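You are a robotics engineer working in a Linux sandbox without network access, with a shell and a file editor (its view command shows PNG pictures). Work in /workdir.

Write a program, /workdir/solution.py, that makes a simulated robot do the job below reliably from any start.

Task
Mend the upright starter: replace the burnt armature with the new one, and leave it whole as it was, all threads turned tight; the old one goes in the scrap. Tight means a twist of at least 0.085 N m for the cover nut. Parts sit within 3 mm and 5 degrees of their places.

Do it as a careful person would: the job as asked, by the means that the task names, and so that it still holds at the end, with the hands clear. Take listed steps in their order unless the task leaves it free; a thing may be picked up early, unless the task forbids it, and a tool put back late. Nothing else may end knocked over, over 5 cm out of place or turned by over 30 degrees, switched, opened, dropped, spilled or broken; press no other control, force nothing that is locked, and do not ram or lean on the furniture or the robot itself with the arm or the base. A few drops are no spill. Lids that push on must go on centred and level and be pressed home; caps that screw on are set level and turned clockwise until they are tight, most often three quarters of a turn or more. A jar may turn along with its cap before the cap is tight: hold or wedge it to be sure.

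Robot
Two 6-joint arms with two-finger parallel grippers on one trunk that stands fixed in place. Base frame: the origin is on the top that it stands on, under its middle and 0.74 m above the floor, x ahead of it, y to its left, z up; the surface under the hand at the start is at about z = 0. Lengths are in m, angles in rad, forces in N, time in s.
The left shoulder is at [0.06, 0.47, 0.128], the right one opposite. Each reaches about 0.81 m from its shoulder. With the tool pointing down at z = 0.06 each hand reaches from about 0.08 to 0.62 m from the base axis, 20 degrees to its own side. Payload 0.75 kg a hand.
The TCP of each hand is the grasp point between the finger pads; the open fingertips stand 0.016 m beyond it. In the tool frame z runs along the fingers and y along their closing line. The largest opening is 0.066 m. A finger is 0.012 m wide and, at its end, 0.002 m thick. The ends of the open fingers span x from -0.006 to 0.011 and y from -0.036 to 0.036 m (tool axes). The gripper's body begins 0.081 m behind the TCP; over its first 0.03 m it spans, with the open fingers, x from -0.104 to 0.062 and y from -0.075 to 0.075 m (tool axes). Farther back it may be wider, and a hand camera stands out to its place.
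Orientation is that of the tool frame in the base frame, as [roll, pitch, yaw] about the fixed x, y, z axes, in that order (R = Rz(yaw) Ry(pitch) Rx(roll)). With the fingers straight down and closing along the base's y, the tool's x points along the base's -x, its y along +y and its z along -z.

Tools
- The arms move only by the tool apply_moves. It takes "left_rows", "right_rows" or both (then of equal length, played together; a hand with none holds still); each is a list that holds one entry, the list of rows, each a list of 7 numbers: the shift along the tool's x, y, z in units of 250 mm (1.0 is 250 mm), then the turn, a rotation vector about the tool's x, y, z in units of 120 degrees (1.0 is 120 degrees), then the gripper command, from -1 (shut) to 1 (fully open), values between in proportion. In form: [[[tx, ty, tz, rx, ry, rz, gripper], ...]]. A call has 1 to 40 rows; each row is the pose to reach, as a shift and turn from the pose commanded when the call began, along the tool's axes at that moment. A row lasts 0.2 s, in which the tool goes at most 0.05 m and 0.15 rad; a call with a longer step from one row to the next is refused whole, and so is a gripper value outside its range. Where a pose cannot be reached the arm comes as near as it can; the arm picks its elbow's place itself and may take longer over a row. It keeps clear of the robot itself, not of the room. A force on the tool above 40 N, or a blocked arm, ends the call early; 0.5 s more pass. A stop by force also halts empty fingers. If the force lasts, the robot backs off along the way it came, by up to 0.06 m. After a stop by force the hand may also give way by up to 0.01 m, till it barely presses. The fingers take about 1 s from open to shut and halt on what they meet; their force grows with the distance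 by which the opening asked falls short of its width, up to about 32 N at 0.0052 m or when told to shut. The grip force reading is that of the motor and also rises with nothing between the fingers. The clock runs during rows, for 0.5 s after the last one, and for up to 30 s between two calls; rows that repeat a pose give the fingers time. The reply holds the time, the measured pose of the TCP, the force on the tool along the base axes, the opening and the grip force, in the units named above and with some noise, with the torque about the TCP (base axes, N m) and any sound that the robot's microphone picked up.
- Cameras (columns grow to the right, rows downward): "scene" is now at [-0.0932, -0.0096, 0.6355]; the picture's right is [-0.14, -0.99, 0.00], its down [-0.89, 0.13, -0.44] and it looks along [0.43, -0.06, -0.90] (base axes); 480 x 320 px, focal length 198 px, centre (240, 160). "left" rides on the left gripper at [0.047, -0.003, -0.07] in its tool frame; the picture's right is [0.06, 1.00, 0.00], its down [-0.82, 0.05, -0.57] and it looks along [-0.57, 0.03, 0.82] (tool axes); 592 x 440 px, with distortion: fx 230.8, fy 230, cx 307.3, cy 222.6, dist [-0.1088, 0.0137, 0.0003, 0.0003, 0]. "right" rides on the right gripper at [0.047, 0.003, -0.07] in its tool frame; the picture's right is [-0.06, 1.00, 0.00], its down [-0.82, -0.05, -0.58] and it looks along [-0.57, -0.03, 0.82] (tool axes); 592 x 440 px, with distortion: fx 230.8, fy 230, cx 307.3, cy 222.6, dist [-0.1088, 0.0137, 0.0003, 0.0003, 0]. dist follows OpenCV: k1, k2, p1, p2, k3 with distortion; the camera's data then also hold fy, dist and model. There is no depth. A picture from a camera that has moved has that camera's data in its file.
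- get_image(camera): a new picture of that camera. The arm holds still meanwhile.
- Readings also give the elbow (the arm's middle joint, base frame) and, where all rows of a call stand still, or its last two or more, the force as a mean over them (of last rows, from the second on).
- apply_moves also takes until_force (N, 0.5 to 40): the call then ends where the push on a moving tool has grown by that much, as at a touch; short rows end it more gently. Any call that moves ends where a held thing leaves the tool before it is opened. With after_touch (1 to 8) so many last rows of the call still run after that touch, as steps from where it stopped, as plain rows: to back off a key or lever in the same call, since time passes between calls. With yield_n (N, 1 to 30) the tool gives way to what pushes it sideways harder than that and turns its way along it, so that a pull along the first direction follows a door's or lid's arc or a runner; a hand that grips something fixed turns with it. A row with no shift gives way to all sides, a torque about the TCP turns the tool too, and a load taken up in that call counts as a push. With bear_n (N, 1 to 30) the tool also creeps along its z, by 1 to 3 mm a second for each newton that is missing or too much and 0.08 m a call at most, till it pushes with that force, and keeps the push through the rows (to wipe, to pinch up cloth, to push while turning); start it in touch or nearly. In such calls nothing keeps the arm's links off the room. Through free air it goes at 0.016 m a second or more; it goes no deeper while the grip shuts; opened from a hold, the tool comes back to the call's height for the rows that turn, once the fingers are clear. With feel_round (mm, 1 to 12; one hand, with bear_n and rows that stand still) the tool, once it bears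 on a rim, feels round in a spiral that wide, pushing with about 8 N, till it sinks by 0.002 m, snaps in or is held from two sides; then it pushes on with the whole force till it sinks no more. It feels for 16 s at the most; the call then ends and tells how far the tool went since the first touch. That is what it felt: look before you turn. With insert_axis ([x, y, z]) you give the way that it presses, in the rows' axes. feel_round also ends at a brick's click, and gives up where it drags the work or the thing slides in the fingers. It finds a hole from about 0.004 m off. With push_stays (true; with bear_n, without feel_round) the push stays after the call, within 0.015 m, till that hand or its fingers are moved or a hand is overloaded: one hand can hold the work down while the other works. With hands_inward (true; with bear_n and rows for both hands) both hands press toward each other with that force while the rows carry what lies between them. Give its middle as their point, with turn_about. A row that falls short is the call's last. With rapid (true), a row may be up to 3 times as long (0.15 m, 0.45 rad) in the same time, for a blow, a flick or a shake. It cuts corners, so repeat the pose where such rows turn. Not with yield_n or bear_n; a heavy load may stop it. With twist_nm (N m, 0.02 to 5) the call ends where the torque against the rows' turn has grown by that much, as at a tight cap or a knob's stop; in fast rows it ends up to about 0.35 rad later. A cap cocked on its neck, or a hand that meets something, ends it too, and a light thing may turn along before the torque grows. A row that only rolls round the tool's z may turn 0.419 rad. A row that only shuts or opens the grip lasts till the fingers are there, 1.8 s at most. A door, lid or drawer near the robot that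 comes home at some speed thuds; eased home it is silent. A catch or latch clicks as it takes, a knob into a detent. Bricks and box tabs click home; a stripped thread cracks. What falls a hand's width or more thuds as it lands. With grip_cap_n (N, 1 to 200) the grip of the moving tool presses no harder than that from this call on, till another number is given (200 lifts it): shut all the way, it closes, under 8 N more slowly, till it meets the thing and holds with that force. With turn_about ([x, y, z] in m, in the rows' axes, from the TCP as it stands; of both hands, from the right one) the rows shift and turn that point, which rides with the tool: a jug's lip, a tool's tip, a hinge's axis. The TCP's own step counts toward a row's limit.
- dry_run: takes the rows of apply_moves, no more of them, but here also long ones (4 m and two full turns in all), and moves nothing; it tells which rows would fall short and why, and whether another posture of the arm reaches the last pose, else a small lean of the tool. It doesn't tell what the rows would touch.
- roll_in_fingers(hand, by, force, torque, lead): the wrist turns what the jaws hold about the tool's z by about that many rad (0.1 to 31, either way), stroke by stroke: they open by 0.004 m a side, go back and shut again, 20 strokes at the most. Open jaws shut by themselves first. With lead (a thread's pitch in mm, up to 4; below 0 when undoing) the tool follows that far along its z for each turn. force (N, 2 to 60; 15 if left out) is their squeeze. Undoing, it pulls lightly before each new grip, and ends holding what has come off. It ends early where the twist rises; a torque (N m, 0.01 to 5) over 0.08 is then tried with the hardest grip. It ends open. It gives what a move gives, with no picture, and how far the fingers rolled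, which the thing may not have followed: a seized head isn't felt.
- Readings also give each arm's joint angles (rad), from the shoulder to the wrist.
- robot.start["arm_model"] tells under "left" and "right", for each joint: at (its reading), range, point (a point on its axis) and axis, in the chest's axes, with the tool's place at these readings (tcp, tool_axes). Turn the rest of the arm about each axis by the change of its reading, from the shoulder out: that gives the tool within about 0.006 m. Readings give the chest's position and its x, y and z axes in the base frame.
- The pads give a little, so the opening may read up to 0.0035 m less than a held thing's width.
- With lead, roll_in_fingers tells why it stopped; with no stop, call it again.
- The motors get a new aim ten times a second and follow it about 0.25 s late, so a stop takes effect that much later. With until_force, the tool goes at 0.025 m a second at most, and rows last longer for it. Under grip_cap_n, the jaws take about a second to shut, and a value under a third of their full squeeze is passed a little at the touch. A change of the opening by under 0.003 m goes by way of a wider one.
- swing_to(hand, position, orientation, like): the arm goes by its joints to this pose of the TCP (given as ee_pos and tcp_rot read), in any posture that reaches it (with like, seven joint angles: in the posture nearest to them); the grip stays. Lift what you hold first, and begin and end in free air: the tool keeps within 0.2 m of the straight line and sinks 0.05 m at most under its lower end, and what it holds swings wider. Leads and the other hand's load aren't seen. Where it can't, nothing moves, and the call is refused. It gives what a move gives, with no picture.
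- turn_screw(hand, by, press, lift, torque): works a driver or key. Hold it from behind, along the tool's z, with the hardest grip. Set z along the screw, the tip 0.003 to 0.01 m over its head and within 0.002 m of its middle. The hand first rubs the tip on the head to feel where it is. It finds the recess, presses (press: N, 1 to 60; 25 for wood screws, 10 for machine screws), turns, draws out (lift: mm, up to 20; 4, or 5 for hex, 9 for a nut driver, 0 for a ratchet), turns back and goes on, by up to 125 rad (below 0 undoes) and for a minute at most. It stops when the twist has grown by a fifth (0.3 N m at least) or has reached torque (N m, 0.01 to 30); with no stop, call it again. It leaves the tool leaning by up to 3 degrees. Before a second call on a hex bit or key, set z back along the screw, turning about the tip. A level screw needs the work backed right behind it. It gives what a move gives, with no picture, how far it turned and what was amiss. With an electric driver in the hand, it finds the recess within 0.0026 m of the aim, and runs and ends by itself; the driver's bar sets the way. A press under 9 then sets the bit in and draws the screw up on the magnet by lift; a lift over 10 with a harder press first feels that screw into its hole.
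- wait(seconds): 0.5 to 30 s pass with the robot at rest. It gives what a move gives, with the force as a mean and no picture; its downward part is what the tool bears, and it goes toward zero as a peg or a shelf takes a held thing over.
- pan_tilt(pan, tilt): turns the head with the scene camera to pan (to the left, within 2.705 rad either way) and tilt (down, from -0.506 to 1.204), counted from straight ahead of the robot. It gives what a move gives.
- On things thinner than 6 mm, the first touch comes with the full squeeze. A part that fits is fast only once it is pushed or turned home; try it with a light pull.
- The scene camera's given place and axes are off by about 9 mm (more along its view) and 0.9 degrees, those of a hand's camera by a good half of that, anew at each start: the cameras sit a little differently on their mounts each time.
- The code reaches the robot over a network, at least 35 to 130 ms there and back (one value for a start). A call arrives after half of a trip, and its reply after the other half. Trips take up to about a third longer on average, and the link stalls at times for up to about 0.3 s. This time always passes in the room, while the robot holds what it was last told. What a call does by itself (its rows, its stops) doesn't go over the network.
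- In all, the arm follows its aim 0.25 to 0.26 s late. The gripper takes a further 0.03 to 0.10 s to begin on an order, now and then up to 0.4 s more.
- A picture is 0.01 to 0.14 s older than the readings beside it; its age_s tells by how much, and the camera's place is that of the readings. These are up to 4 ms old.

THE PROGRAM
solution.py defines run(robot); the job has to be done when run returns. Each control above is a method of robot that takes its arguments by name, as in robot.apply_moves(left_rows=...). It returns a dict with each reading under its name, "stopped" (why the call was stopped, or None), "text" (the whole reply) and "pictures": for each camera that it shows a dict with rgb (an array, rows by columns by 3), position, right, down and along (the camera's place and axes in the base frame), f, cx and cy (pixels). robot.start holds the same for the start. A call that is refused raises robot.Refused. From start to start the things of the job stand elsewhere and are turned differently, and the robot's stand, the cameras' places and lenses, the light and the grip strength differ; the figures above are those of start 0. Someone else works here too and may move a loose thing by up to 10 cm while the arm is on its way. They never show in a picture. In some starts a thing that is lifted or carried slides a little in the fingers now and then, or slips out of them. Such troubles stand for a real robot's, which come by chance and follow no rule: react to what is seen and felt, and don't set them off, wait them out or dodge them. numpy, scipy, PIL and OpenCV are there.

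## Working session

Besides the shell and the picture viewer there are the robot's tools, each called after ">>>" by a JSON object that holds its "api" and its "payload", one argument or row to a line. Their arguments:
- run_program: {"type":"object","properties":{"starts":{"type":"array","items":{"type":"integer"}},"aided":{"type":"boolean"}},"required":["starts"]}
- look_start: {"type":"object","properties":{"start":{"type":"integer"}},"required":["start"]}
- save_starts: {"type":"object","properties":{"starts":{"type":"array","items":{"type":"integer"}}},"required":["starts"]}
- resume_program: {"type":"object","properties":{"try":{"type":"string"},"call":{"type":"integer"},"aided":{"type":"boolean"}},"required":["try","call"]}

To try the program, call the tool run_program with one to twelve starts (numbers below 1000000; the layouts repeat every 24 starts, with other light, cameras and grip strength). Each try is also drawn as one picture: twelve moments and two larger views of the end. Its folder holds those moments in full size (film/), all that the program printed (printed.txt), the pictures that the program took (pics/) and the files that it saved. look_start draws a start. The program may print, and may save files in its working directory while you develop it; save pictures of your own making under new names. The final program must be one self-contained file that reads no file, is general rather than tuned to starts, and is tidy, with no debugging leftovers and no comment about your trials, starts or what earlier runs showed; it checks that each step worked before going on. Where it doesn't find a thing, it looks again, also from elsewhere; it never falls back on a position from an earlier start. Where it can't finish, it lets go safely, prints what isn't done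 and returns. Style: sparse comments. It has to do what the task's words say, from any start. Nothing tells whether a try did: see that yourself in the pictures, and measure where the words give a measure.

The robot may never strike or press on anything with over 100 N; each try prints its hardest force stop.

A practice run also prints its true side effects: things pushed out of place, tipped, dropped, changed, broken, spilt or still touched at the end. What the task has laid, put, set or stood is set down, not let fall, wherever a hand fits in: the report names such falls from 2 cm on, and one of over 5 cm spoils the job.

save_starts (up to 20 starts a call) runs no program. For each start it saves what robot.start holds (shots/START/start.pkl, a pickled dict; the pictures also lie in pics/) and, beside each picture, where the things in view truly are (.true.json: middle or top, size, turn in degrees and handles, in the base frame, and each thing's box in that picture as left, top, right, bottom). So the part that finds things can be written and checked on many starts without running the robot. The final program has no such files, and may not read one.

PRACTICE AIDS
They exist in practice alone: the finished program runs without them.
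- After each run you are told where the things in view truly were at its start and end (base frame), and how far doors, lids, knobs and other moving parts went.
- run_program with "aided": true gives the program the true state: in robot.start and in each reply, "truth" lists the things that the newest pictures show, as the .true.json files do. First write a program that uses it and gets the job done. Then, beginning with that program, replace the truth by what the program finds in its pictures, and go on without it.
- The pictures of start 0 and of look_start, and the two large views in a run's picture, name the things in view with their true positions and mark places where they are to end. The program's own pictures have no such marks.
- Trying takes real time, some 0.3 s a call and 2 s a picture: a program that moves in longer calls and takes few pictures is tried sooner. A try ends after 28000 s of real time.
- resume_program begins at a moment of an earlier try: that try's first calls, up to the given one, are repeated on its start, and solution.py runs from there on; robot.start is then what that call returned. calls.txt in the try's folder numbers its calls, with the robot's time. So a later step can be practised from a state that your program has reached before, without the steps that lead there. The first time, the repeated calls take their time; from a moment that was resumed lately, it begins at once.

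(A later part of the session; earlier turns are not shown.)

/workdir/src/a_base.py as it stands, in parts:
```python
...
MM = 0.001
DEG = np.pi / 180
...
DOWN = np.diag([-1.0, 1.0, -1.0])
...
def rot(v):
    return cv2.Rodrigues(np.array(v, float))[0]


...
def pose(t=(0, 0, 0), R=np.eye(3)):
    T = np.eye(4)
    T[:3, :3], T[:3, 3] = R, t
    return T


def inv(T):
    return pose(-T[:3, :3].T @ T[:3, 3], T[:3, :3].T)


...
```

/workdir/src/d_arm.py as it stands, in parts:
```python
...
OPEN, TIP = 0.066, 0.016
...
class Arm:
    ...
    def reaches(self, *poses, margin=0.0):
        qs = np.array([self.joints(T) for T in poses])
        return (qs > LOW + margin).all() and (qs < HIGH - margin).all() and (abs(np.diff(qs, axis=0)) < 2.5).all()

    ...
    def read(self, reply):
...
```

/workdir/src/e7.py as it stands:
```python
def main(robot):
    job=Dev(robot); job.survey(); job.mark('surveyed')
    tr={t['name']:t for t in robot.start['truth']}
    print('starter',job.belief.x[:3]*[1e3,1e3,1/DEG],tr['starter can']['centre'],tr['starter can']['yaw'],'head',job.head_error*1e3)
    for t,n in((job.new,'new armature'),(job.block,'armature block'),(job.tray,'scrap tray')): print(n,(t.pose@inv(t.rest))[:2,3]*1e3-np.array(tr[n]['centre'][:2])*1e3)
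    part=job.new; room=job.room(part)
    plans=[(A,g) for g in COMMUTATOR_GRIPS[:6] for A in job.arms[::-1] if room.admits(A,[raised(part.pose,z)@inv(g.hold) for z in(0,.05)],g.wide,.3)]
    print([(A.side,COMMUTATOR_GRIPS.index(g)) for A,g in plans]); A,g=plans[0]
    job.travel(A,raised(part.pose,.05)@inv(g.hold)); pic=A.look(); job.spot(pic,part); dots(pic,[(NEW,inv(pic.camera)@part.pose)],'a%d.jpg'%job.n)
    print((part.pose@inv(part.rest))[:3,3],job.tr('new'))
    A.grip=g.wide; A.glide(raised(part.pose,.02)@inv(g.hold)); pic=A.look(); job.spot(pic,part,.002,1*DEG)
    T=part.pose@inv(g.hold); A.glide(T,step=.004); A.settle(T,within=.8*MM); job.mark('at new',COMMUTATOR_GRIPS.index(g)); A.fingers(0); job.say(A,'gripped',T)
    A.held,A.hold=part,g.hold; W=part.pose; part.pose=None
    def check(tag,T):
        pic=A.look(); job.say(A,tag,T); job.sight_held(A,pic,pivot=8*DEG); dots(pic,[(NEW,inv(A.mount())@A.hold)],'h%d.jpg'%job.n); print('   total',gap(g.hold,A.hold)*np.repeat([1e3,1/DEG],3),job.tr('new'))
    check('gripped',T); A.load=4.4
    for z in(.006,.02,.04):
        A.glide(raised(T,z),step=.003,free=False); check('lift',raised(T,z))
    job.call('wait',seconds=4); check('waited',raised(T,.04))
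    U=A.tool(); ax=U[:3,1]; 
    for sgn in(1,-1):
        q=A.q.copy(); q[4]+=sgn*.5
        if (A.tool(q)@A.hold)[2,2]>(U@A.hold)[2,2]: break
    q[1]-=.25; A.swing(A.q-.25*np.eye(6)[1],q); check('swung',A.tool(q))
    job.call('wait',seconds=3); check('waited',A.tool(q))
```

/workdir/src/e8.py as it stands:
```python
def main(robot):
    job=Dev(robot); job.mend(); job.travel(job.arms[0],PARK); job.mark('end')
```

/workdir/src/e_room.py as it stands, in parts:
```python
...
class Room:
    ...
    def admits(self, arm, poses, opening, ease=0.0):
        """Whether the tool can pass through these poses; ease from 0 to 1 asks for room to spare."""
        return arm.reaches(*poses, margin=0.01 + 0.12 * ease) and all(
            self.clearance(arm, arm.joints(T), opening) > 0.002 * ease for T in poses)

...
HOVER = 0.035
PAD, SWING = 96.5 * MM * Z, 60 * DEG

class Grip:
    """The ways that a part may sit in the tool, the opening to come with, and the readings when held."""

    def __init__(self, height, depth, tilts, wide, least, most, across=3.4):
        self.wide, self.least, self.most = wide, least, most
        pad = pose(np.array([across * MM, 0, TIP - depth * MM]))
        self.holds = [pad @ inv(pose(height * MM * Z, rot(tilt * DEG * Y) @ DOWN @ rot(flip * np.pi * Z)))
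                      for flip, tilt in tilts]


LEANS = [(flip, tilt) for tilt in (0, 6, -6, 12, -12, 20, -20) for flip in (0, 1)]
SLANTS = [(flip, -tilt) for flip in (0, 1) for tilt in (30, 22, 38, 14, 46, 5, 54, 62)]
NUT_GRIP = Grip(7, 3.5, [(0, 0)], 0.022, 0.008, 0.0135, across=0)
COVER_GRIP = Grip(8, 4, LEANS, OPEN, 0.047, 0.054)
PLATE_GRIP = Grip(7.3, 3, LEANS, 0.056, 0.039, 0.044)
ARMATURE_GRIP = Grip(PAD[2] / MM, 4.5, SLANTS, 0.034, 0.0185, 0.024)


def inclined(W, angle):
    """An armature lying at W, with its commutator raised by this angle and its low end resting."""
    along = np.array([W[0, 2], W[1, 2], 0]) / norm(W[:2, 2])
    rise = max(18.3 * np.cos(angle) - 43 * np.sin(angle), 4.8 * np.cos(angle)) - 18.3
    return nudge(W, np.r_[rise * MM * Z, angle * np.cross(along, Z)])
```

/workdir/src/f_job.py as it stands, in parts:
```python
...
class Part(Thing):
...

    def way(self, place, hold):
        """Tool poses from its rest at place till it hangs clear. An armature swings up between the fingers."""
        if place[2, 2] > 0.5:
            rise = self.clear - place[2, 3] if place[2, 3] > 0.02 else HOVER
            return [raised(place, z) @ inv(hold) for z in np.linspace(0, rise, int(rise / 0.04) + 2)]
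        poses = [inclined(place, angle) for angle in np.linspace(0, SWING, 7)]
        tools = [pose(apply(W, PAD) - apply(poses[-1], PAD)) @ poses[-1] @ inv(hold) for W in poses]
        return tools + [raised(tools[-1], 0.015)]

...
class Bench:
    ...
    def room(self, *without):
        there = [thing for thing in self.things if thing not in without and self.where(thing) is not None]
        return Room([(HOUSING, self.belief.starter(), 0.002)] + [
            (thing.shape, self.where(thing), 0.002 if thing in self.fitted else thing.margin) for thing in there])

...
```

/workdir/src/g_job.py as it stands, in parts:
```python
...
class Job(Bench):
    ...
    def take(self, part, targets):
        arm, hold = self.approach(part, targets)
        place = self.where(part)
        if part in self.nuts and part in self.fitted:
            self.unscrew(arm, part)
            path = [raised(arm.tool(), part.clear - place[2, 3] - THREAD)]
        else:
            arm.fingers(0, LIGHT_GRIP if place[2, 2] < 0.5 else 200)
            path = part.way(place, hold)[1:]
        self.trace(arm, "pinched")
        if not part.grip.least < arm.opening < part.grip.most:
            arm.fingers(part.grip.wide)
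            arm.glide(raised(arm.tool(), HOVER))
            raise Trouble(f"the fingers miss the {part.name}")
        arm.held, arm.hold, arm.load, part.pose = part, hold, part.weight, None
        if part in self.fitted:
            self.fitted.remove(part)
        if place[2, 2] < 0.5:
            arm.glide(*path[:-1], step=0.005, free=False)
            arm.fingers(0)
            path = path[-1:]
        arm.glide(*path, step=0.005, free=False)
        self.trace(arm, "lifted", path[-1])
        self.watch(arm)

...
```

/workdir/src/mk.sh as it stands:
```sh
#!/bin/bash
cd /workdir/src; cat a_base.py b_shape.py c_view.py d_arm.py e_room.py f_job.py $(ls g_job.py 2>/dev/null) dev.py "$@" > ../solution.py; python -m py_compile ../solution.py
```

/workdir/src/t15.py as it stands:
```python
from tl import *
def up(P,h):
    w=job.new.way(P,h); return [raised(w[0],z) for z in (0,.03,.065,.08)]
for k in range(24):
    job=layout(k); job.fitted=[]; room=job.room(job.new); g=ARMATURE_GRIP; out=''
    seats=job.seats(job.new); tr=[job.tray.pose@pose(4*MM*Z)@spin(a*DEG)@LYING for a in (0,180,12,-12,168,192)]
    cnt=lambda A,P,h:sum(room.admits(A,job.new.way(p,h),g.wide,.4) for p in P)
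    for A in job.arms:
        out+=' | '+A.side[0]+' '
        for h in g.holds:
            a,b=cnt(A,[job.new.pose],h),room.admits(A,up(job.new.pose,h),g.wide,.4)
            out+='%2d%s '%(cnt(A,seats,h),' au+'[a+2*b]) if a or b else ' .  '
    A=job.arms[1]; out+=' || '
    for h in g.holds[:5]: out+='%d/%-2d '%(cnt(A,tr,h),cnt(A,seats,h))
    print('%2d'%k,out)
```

View /workdir/tmp/a.png

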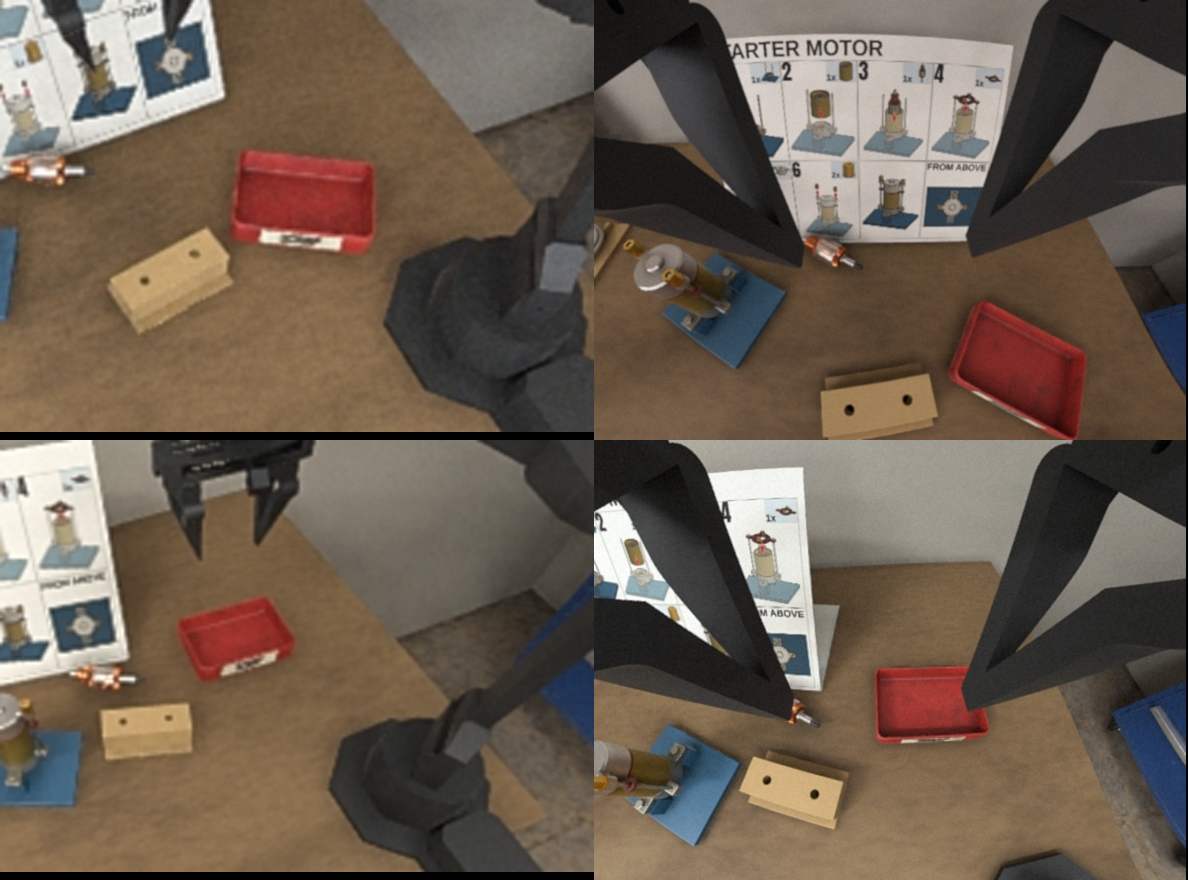

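```bash
cd /workdir/src; python - <<'E'
s=open('e_room.py').read()
a=s.index("class Grip:"); b=s.index("def inclined")
s=s[:a]+'''class Grip:
    """The ways that a part may sit in the tool, the opening to come with, and the readings when held."""

    def __init__(self, height, depth, tilts, wide, least, most, across=3.4):
        self.wide, self.least, self.most = wide, least, most
        pad = pose(np.array([across * MM, 0, TIP - depth * MM]))
        self.holds = [pad @ inv(pose(height * MM * Z, rot(tilt * DEG * Y) @ DOWN @ rot(flip * np.pi * Z)))
                      for flip, tilt in tilts]


LEANS = [(flip, tilt) for tilt in (0, 6, -6, 12, -12, 20, -20) for flip in (0, 1)]
SLANTS = [(flip, -tilt) for tilts in ((30, 38, 22), (46, 14, 54)) for flip in (0, 1) for tilt in tilts]
NUT_GRIP = Grip(7, 3.5, [(0, 0)], 0.022, 0.008, 0.0135, across=0)
COVER_GRIP = Grip(8, 4, LEANS, OPEN, 0.047, 0.054)
PLATE_GRIP = Grip(7.3, 3, LEANS, 0.056, 0.039, 0.044)
COMMUTATOR_GRIP = Grip(PAD[2] / MM, 4.5, SLANTS, 0.0285, 0.0185, 0.024)
CORE_GRIP = Grip(60, 6, [(flip, tilt - 90) for tilt in (0, 15, -15, 30, -30) for flip in (0, 1)], 0.045, 0.033, 0.039)


'''+s[b:]
s=s.replace('''ease from 0 to 1 asks for room to spare."""
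        return arm.reaches(*poses, margin=0.01 + 0.12 * ease)''','''ease up to 1 asks for room to spare."""
        return arm.reaches(*poses, margin=0.01 + 0.12 * max(ease, 0))''')
open('e_room.py','w').write(s)
s=open('f_job.py').read()
s=s.replace("ARMATURE_GRIP","COMMUTATOR_GRIP").replace('''        if place[2, 2] > 0.5:
            rise = self.clear - place[2, 3] if place[2, 3] > 0.02 else HOVER''','''        if not self.swings(place):
            rise = self.clear - place[2, 3] if place[2, 3] > 0.026 else HOVER''').replace('''    def way(self''','''    def swings(self, place):
        return self.grip is COMMUTATOR_GRIP and place[2, 2] < 0.5

    def way(self''')
open('f_job.py','w').write(s)
s=open('g_job.py').read()
s=s.replace("LIGHT_GRIP if place[2, 2] < 0.5","LIGHT_GRIP if part.swings(place)").replace("        if place[2, 2] < 0.5:\n","        if part.swings(place):\n")
open('g_job.py','w').write(s)
s=open('t15.py').read().replace("ARMATURE_GRIP","COMMUTATOR_GRIP")
s=s.replace("    print('%2d'%k,out)","    job.new.grip=CORE_GRIP; out+=' core '+' '.join(''.join(str(int(room.admits(A,job.new.way(job.new.pose,h),.045,e))) for h in CORE_GRIP.holds) for A,e in ((job.arms[0],0),(job.arms[1],0),(job.arms[1],-2)))*(k in(6,17,11,20,21))\n    print('%2d'%k,out)")
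open('t15.py','w').write(s)
E
./mk.sh e8.py; python t15.py
```

```text
 0  | l  5+  .  14+  8+  .   7+  .  13a  .   .   7a  .   | r  1u  .   0u  .   .   0u  .   0+  .   .   0+  .   || 6/1  6/3  6/0  6/2  6/3   core 
 1  | l  3+  4+  4a  3u  2u  .   4u  .   3u  .   .   .   | r  4+  6+  7+  6u  4u  4u  6u  4+  6u  .   4+  .   || 6/4  6/6  6/7  6/6  6/4   core 
 2  | l  4+  6+  7+  6+  4+  4+  6u  6+  6u  6u  4+  6u  | r  4+  5+  6+  4+  3+  2+  5+  6+  4+  4+  2+  4+  || 6/4  6/5  6/6  6/4  6/3   core 
 3  | l  4u  .   8u  .   .   4u  .   7+  .   .   4+  .   | r  4+  5+  5+  .   .   .   5+  0+  6+  .   .   .   || 5/4  5/5  4/5  5/5  5/4   core 
 4  | l  4+  5+  5+  5+  4+  3+  6+  4+  5u  6+  2+  5u  | r  4+  6+  8+  .   .   .   6+  6a  6+  .   .   .   || 6/4  6/6  6/8  6/6  6/4   core 
 5  | l  .   .   .   .   .   .   .   .   .   .   .   .   | r  4+  4+  9+  3+  2+  2+  3+  7+  3+  3+  4+  3+  || 6/4  6/4  6/9  6/3  6/2   core 
 6  | l  .   .   .   .   .   .   .   .   .   .   .   .   | r  .   .   .   .   .   .   .   .   .   .   .   .   || 6/3  6/3  6/0  6/2  6/2   core 0000000000 0000000000 0000000000
 7  | l  3+  5+  5+  3+  3+  2+  5+  4+  4+  5+  2+  4+  | r  .   6a  .   .   4a  .   6+  .   6+  6+  .   6+  || 6/4  6/6  6/7  6/6  6/4   core 
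 8  | l  7+  8+ 15a  9+  6+  8a  7+  .   5+  6+  .   5+  | r  2+  4+  0+  3+  3+  1+  3+  0+  2+  3+  0+  2+  || 6/2  6/4  6/0  6/3  6/3   core 
 9  | l  4+  6+  .   6+  3+  3+  5+  .   4+  5+  4+  .   | r  .   .   .   .   .   .   .   .   .   .   3u  .   || 6/3  6/4  6/8  6/4  6/3   core 
10  | l  .   .   .   .   .   .   .   .   .   .   .   4a  | r  4+  4+  7+  4+  3+  3+  4+  5+  4+  4+  4+  4+  || 6/4  6/4  6/7  6/4  6/3   core 
11  | l  .   .   .   .   4+  .   .   .   .   6+  .   6+  | r  .   .   .   .   3+  .   .   .   .   5+  .   4+  || 6/3  6/4  5/2  6/4  6/3   core 0101110010 0101110010 0101110010
12  | l  .   .   .   .   .   .   6+  .   6+  .   .   .   | r  3+  3+  3+  2+  2+  2+  3+  0+  1u  3+  0+  1u  || 6/3  6/3  6/3  6/2  6/2   core 
13  | l  4u  .   .   7u  .   .   .   .   .   .   .   .   | r  0+  2+  .   1+  2+  .   4+  .   4+  4+  .   4+  || 6/0  6/2  6/0  6/1  6/2   core 
14  | l  .   .   .   .   .   .   .   .   .   .   .   .   | r  4+  6+  6+  6+  4+  3+  5+  3+  5+  5+  3+  5+  || 6/4  6/6  6/6  6/6  6/4   core 
15  | l  6+  8+ 11+  7+  6+  7+  7+ 14+  6+  7+  7+  6+  | r  .   3+  .   .   2+  .   4+  .   3+  3+  .   3+  || 6/2  6/3  5/0  6/2  6/2   core 
16  | l  .   .   .   .   .   .   .  13u  .   .   6u  .   | r  3+  3+  7+  2+  2+  2+  2+  7+  2+  2+  2+  2+  || 6/3  6/3  6/7  6/2  6/2   core 
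17  | l  .   .   .   .   .   .   .   .   .   .   .   .   | r  .   .   .   .   .   .   .   .   4+  .   .   4+  || 6/3  6/5  6/7  6/4  6/2   core 0000000000 0100110011 1100110011
18  | l  .   .   .   .   .   .   5+  .   4+  .   .   .   | r  2+  3+  0+  1+  2+  0+  3+  0+  2+  2+  0+  2+  || 5/2  4/3  4/0  5/1  5/2   core 
19  | l  6+  7u  .   8+  4u  7+  7u  .   .   .   7+  .   | r  2+  2+  .   .   0+  .   2+  .   2+  1+  .   2+  || 6/2  6/2  6/4  6/0  6/0   core 
20  | l  .   .   .   .   .   .   .   .   .   .   .   7a  | r  .   .   .   2+  2+  0+  .   .   .   4+  0+  4+  || 6/0  6/3  6/0  6/2  6/2   core 0000000000 0111001100 0111011101
21  | l  .   .   .   .   .   .   .   .   .   .   .   .   | r  .   .   .   0+  1+  0+  3+  .   2+  2+  .   2+  || 6/0  6/2  6/0  6/0  6/1   core 0000000000 1101110011 1101110011
22  | l  7u  9u 15+  8u  4u  7+  .  14+  .   .   7+  .   | r  1+  3+  0a  3+  1+  0a  3+  .   3+  3+  .   3+  || 6/1  6/3  6/0  6/3  6/1   core 
23  | l  6+  7u 15a  .   .   8u  6u  .   .   .   .   .   | r  3+  3u  0+  .   .   0u  3u  0+  .   .   0u  .   || 6/3  6/3  6/0  6/2  6/2   core 
```

```bash
cd /workdir/src; ls -la; cat mk.sh; wc -l *.py; cat a_base.py b_shape.py
```

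```text
total 160
drwxr-xr-x  3 agent agent  4096 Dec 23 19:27 .
drwxr-xr-x 10 agent agent  4096 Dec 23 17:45 ..
-rw-r--r--  1 agent agent  2169 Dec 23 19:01 a_base.py
-rw-r--r--  1 agent agent  9248 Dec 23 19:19 b_shape.py
-rw-r--r--  1 agent agent 10948 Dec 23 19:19 c_view.py
-rw-r--r--  1 agent agent 13368 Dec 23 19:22 d_arm.py
-rw-r--r--  1 agent agent  3820 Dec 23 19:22 dev.py
-rw-r--r--  1 agent agent  1930 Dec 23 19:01 e7.py
-rw-r--r--  1 agent agent    95 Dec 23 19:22 e8.py
-rw-r--r--  1 agent agent  5749 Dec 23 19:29 e_room.py
-rw-r--r--  1 agent agent 10143 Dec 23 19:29 f_job.py
-rw-r--r--  1 agent agent 12922 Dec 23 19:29 g_job.py
-rwxr-xr-x  1 agent agent   185 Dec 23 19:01 mk.sh
drwxr-xr-x  2 agent agent  4096 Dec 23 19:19 old
-rw-r--r--  1 agent agent   256 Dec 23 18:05 st.py
-rw-r--r--  1 agent agent  6749 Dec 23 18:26 state.py
-rw-r--r--  1 agent agent   773 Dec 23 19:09 t12.py
-rw-r--r--  1 agent agent  3241 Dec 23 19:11 t13.py
-rw-r--r--  1 agent agent  1191 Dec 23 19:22 t14.py
-rw-r--r--  1 agent agent   999 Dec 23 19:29 t15.py
-rw-r--r--  1 agent agent   268 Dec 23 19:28 t16.py
-rw-r--r--  1 agent agent  1532 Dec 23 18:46 t4.py
-rw-r--r--  1 agent agent  1411 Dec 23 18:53 t7.py
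-rw-r--r--  1 agent agent  1867 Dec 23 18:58 t9.py
-rw-r--r--  1 agent agent  1950 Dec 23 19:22 tl.py
-rw-r--r--  1 agent agent  1509 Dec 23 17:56 util.py
#!/bin/bash
cd /workdir/src; cat a_base.py b_shape.py c_view.py d_arm.py e_room.py f_job.py $(ls g_job.py 2>/dev/null) dev.py "$@" > ../solution.py; python -m py_compile ../solution.py
  100 a_base.py
  236 b_shape.py
  211 c_view.py
  278 d_arm.py
   54 dev.py
   25 e7.py
    2 e8.py
  111 e_room.py
  195 f_job.py
  291 g_job.py
    4 st.py
    1 state.py
   18 t12.py
   42 t13.py
   17 t14.py
   16 t15.py
    7 t16.py
   22 t4.py
   17 t7.py
   29 t9.py
   32 tl.py
   25 util.py
 1733 total
"""Replace the burnt armature of the upright starter.

Poses are 4x4 matrices in the base frame; shapes are drawn in millimetres.
"""
import cv2
import numpy as np
from scipy.linalg import block_diag
from scipy.spatial.transform import Rotation

MM = 0.001
DEG = np.pi / 180
X, Y, Z = np.eye(3)
DOWN = np.diag([-1.0, 1.0, -1.0])


class Trouble(Exception):
    """A step did not work."""


# ---------------------------------------------------------------- geometry

def rot(v):
    return cv2.Rodrigues(np.array(v, float))[0]


def rotvec(R):
    return Rotation.from_matrix(R).as_rotvec()


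def pose(t=(0, 0, 0), R=np.eye(3)):
    T = np.eye(4)
    T[:3, :3], T[:3, 3] = R, t
    return T


def inv(T):
    return pose(-T[:3, :3].T @ T[:3, 3], T[:3, :3].T)


def apply(T, points):
    return np.asarray(points) @ T[:3, :3].T + T[:3, 3]


def nudge(T, d):
    """T shifted by d[:3] and turned about its origin by d[3:], in the outer frame."""
    return pose(T[:3, 3] + d[:3], rot(d[3:]) @ T[:3, :3])


def gap(A, B):
    """The nudge that takes A to B."""
    return np.r_[B[:3, 3] - A[:3, 3], rotvec(B[:3, :3] @ A[:3, :3].T)]


def raised(T, height):
    return pose(height * Z) @ T


def spin(angle):
    return pose(R=rot(angle * Z))


def heading(v):
    return np.arctan2(v[1], v[0])


def wrap(angle, period=2 * np.pi):
    return (angle + period / 2) % period - period / 2


def norm(v):
    return np.linalg.norm(v, axis=-1)


def root(covariance):
    values, vectors = np.linalg.eigh(covariance)
    return vectors * np.sqrt(np.maximum(values, 1e-14))


def spread(shift, turn):
    """Covariance of a nudge from its standard deviations."""
    return np.diag(np.r_[np.ones(3) * shift, np.ones(3) * turn] ** 2)


def turned(covariance, R):
    B = block_diag(R, R)
    return B @ covariance @ B.T


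def pivoted(covariance, lever):
    """Covariance of a nudge about a point, as seen at another that lies lever from it."""
    B = np.eye(6)
    B[:3, 3:] = np.cross(np.eye(3), lever).T
    return B @ covariance @ B.T


def flat(T):
    """The nearest pose that stands level on the table."""
    return pose(T[:3, 3] * [1, 1, 0]) @ spin(heading(T[:3, 0]))


# ---------------------------------------------------------------- shapes

class Shape:
    """Convex solids that hide things, edges to be matched and patches of colour."""

    def __init__(self, *parts):
        self.solids, self.edges, self.sides, self.patches = [], [], [], []
        for shape, T in parts:
            R, t = T[:3, :3], T[:3, 3]
            self.solids += [(N @ R.T, d + N @ R.T @ t) for N, d in shape.solids]
            self.edges += [(apply(T, P), D @ R.T) for P, D in shape.edges]
            self.sides += [(apply(T, P), R @ axis, r) for P, axis, r in shape.sides]
            self.patches += [(apply(T, P), colour, w) for P, colour, w in shape.patches]

    def ring(self, r, z, x=0, y=0):
        n = int(12 + 1.8 * r)
        a = (np.arange(n) + 0.5) * 2 * np.pi / n
        radial = np.c_[np.cos(a), np.sin(a), 0 * a]
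        self.edges.append(((r * radial + [x, y, z]) * MM, np.cross(Z, radial)))

    def line(self, a, b, pitch=6):
        a, b = np.array(a, float), np.array(b, float)
        n = max(2, int(norm(b - a) / pitch))
        t = np.arange(1, n + 1)[:, None] / (n + 1)
        self.edges.append(((a + t * (b - a)) * MM, np.tile((b - a) / norm(b - a), (n, 1))))

    def cylinder(self, r, z0, z1, x=0, y=0, r1=None, edges="bts", pitch=4):
        """edges: which of the bottom rim, top rim and sides show."""
        r1 = r if r1 is None else r1
        a = np.arange(20) * np.pi / 10
        N = np.c_[np.cos(a), np.sin(a), np.full(20, (r - r1) / (z1 - z0))]
        d = np.r_[N @ [x, y, z0] + 0.985 * r - 0.15, z1 - 0.2, -z0 - 0.2]
        self.solids.append((np.vstack([N, Z, -Z]), d * MM))
        if "b" in edges:
            self.ring(r, z0, x, y)
        if "t" in edges:
            self.ring(r1, z1, x, y)
        if "s" in edges:
            self.flanks(r, z0, z1, x, y, pitch)

    def flanks(self, r, z0, z1, x=0, y=0, pitch=4):
        z = np.linspace(z0, z1, max(2, int((z1 - z0) / pitch)) + 2)[1:-1]
        self.sides.append((np.c_[0 * z + x, 0 * z + y, z] * MM, Z, r * MM))

    def prism(self, corners, z0, z1, edges="bts", pitch=6):
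        corners = np.array(corners, float)
        following = np.roll(corners, -1, 0)
        N = np.cross(np.c_[following - corners, np.zeros(len(corners))], Z)
        N /= norm(N)[:, None]
        d = np.r_[(N[:, :2] * corners).sum(1), z1, -z0] - 0.2
        self.solids.append((np.vstack([N, Z, -Z]), d * MM))
        for a, b in zip(corners, following):
            for key, ends in (("b", ([*a, z0], [*b, z0])), ("t", ([*a, z1], [*b, z1])),
                              ("s", ([*a, z0], [*a, z1]))):
                if key in edges:
                    self.line(*ends, pitch)

    def box(self, xs, ys, z0, z1, **options):
        (x0, x1), (y0, y1) = sorted(xs), sorted(ys)
        self.prism([(x0, y0), (x1, y0), (x1, y1), (x0, y1)], z0, z1, **options)

    def patch(self, colour, points, weight=1.0):
        self.patches.append((np.array(points, float).reshape(-1, 3) * MM, colour, weight))

    def points(self):
        return np.vstack([part[0] for part in self.edges + self.sides])

    def size(self):
        return norm(self.points()).max()

    def outline(self, eye):
        """Points on all edges, with their directions, for an eye at this place."""
        edges = list(self.edges)
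        for P, axis, r in self.sides:
            out = eye - P[0]
            out = out - axis * (out @ axis)
            cos = min(r / norm(out), 1)
            out /= norm(out)
            for sign in (-1, 1):
                radial = cos * out + sign * np.sqrt(1 - cos * cos) * np.cross(axis, out)
                edges.append((P + r * radial, np.tile(axis, (len(P), 1))))
        return np.vstack([e[0] for e in edges]), np.vstack([e[1] for e in edges])

    def hides(self, eye, points):
        hidden = np.zeros(len(points), bool)
        rays = points - eye
        for N, d in self.solids:
            rate = rays @ N.T
            t = (d - N @ eye) / np.where(abs(rate) < 1e-12, 1e-12, rate)
            hidden |= np.where(rate < 0, t, 0).max(1) < np.where(rate >= 0, t, 1).min(1).clip(max=1)
        return hidden


def lattice(xs, ys, zs):
    return np.stack(np.meshgrid(xs, ys, zs), -1).reshape(-1, 3)


def circle(r, z, n=12, x=0):
    a = np.arange(n) * 2 * np.pi / n
    return np.c_[x + r * np.cos(a), r * np.sin(a), np.full(n, z)]


STUD_X, STUD_TOP = 35, 157
PLATE_Z, COVER_Z, NUT_Z, ARMATURE_Z = 114, 117, 145, 28


def housing_shape():
    s = Shape()
    s.box((-75, 75), (-58, 58), 0, 10.5, edges="bt")
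    s.cylinder(26, 35, 57.5, edges="bs")
    s.cylinder(26, 57.5, PLATE_Z)
    for k in (-1, 1):
        s.cylinder(2.4, 56, STUD_TOP, x=k * STUD_X, edges="s", pitch=5)
        s.box((-9.7, 9.7), (k * 20, k * 50), 34, 44)
        s.box((-11.3, 11.3), (k * 29, k * 52), 10.5, 34)
        s.box((k * 20, k * 41.6), (-6.4, 6.4), 46, 56)
    grid = lattice(np.arange(-98, 99, 7), np.arange(-80.5, 81, 7), 10.6)
    inside = (abs(grid[:, 0]) < 75) & (abs(grid[:, 1]) < 58)
    s.patch("blue", grid[inside], 0.3)
    s.patch("blue", grid[~inside], -0.3)
    return s


def plate_shape():
    s = Shape()
    s.cylinder(26, 0, 3, edges="bt")
    s.ring(12.5, 3)
    for k in (-1, 1):
        s.box((-5, 5), (k * 13, k * 21.4), 3, 12, edges="t", pitch=2.5)
        s.cylinder(6.8, 0, 3, x=k * STUD_X, edges="bt")
        s.box((k * 24, k * 31), (-4.9, 4.9), 0, 3, edges="t")
    return s


def cover_shape():
    s = Shape()
    s.cylinder(26, 0, 26)
    s.cylinder(26, 26, 28, r1=24, edges="t")
    s.cylinder(9, 28, 32.5)
    s.cylinder(9, 32.5, 34, r1=7.5, edges="t")
    for k in (-1, 1):
        s.cylinder(7, 20, 28, x=k * STUD_X)
        s.box((k * 24, k * 31), (-5.5, 5.5), 20, 28, edges="bt")
    return s


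def nut_shape():
    s = Shape()
    s.cylinder(7, 0, 1.3, edges="b")
    s.cylinder(5.8, 1.3, 14, edges="ts", pitch=2.5)
    s.ring(2.7, 14)
    s.patch("brass", circle(4.6, 14), 1.5)
    return s


def armature_shape(new):
    s = Shape()
    s.cylinder(4.8, 0.3, 12.4, pitch=3)
    s.cylinder(4.6, 12.4, 34, edges="s")
    s.cylinder(12, 34, 43, r1=17, edges="")
    s.cylinder(17.6, 43, 75.6, edges="bt")
    s.flanks(18.3, 43, 75.6, pitch=2.5)
    s.cylinder(16.8, 75.6, 81, r1=16, edges="")
    s.cylinder(16, 81, 84.2, r1=12, edges="")
    s.cylinder(10.9, 84.7, 100.5, pitch=2.5)
    s.cylinder(10.9, 100.5, 102, r1=9.4, edges="t")
    s.cylinder(4, 102, 112.7, pitch=2)
    s.patch("grey", lattice(0, 0, [5, 11, 17, 23, 29, 108]), 0.7)
    s.patch("grey", lattice(0, [-19, 19], [5, 15, 25]), -0.5)
    s.patch("grey", lattice(0, [-30, 30], [45, 60, 75]), -0.5)
    if new:
        s.patch("grey", lattice([0, -7], [-7, 7], [50, 60, 70]), 0.5)
        s.patch("copper", lattice([0, -5], [-5, 5], [81, 87, 93, 99]), 0.8)
        s.patch("copper", lattice(-5, [-8, 0, 8], 39), 0.4)
    return s


def block_shape():
    s = Shape()
    s.box((-62, 62), (-22, 22), 4, 40, edges="t", pitch=4)
    s.box((-62, 62), (-36, 36), 0, 4, edges="t", pitch=4)
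    for k in (-1, 1):
        s.ring(5.5, 40, k * 32)
    s.patch("pale", lattice([-55, -45, -18, -6, 6, 18, 45, 55], [-15, 0, 15], 40), 1)
    s.patch("pale", lattice(np.arange(-54, 55, 12), [-60, 60], 20), -0.5)
    s.patch("pale", lattice([-78, 78], [-15, 0, 15], 20), -0.5)
    return s


def tray_shape():
    s = Shape()
    s.box((-80, 80), (-55, 55), 0, 4, edges="")
    for k in (-1, 1):
        s.box((-80, 80), (k * 51, k * 55), 0, 35, edges="")
        s.box((k * 76, k * 80), (-55, 55), 0, 35, edges="")
        s.line((-72, k * 55, 35), (72, k * 55, 35), 4)
        s.line((k * 80, -47, 35), (k * 80, 47, 35), 4)
    grid = lattice(np.arange(-104, 105, 16), np.arange(-77, 78, 14), 30)
    inside = (abs(grid[:, 0]) < 80) & (abs(grid[:, 1]) < 55)
    s.patch("red", grid[inside], 0.5)
    s.patch("red", grid[~inside], -0.5)
    return s


def leaflet_shape():
    """Its foot is the y axis, and it leans back toward x."""
    s = Shape()
    face, back = np.array([-265, 0, 134]) / 297, np.array([265, 0, 59]) / 271.5
    s.solids.append((np.array([face, back, Y, -Y, -Z, Z]), np.array([0, 188.4, 210, 210, 0, 265]) * MM))
    corners = np.array([(1, -210, 2), (1, 210, 2), (135, 210, 267), (135, -210, 267)]) + face
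    for a, b in zip(corners, np.roll(corners, -1, 0)):
        s.line(a, b, 12)
    y, up = lattice(np.arange(-234, 235, 26), np.arange(-39, 200, 26), 0)[:, :2].T
    grid, inside = np.c_[up.clip(0) * 0.45 + up.clip(max=0), y, up.clip(0) * 0.89], (abs(y) < 210) & (up > 0)
    s.patch("white", grid[inside], 0.4)
    s.patch("table", grid[~inside & (up < 80)], 0.6)
    return s


def finger_shape(opening):
    s = Shape()
    for k in (-1, 1):
        def at(x, y, z):
            return x, k * (y + opening / 2 / MM), z
        s.line(at(-3.4, 0.45, 11), at(-22.8, 5.9, -42), 3.5)
        s.line(at(7, 0, 16.65), at(-1.5, -0.15, 16.35), 1.5)
        s.line(at(9.4, 1.4, 13.8), at(14.4, 11.8, -10.6), 2.5)
    return s


HOUSING, PLATE, COVER, NUT = housing_shape(), plate_shape(), cover_shape(), nut_shape()
NEW, BURNT = armature_shape(new=True), armature_shape(new=False)
BLOCK, TRAY, LEAFLET = block_shape(), tray_shape(), leaflet_shape()
UPRIGHT, LYING = np.eye(4), pose((-0.057, 0, 0.0183), rot(90 * DEG * Y))
```

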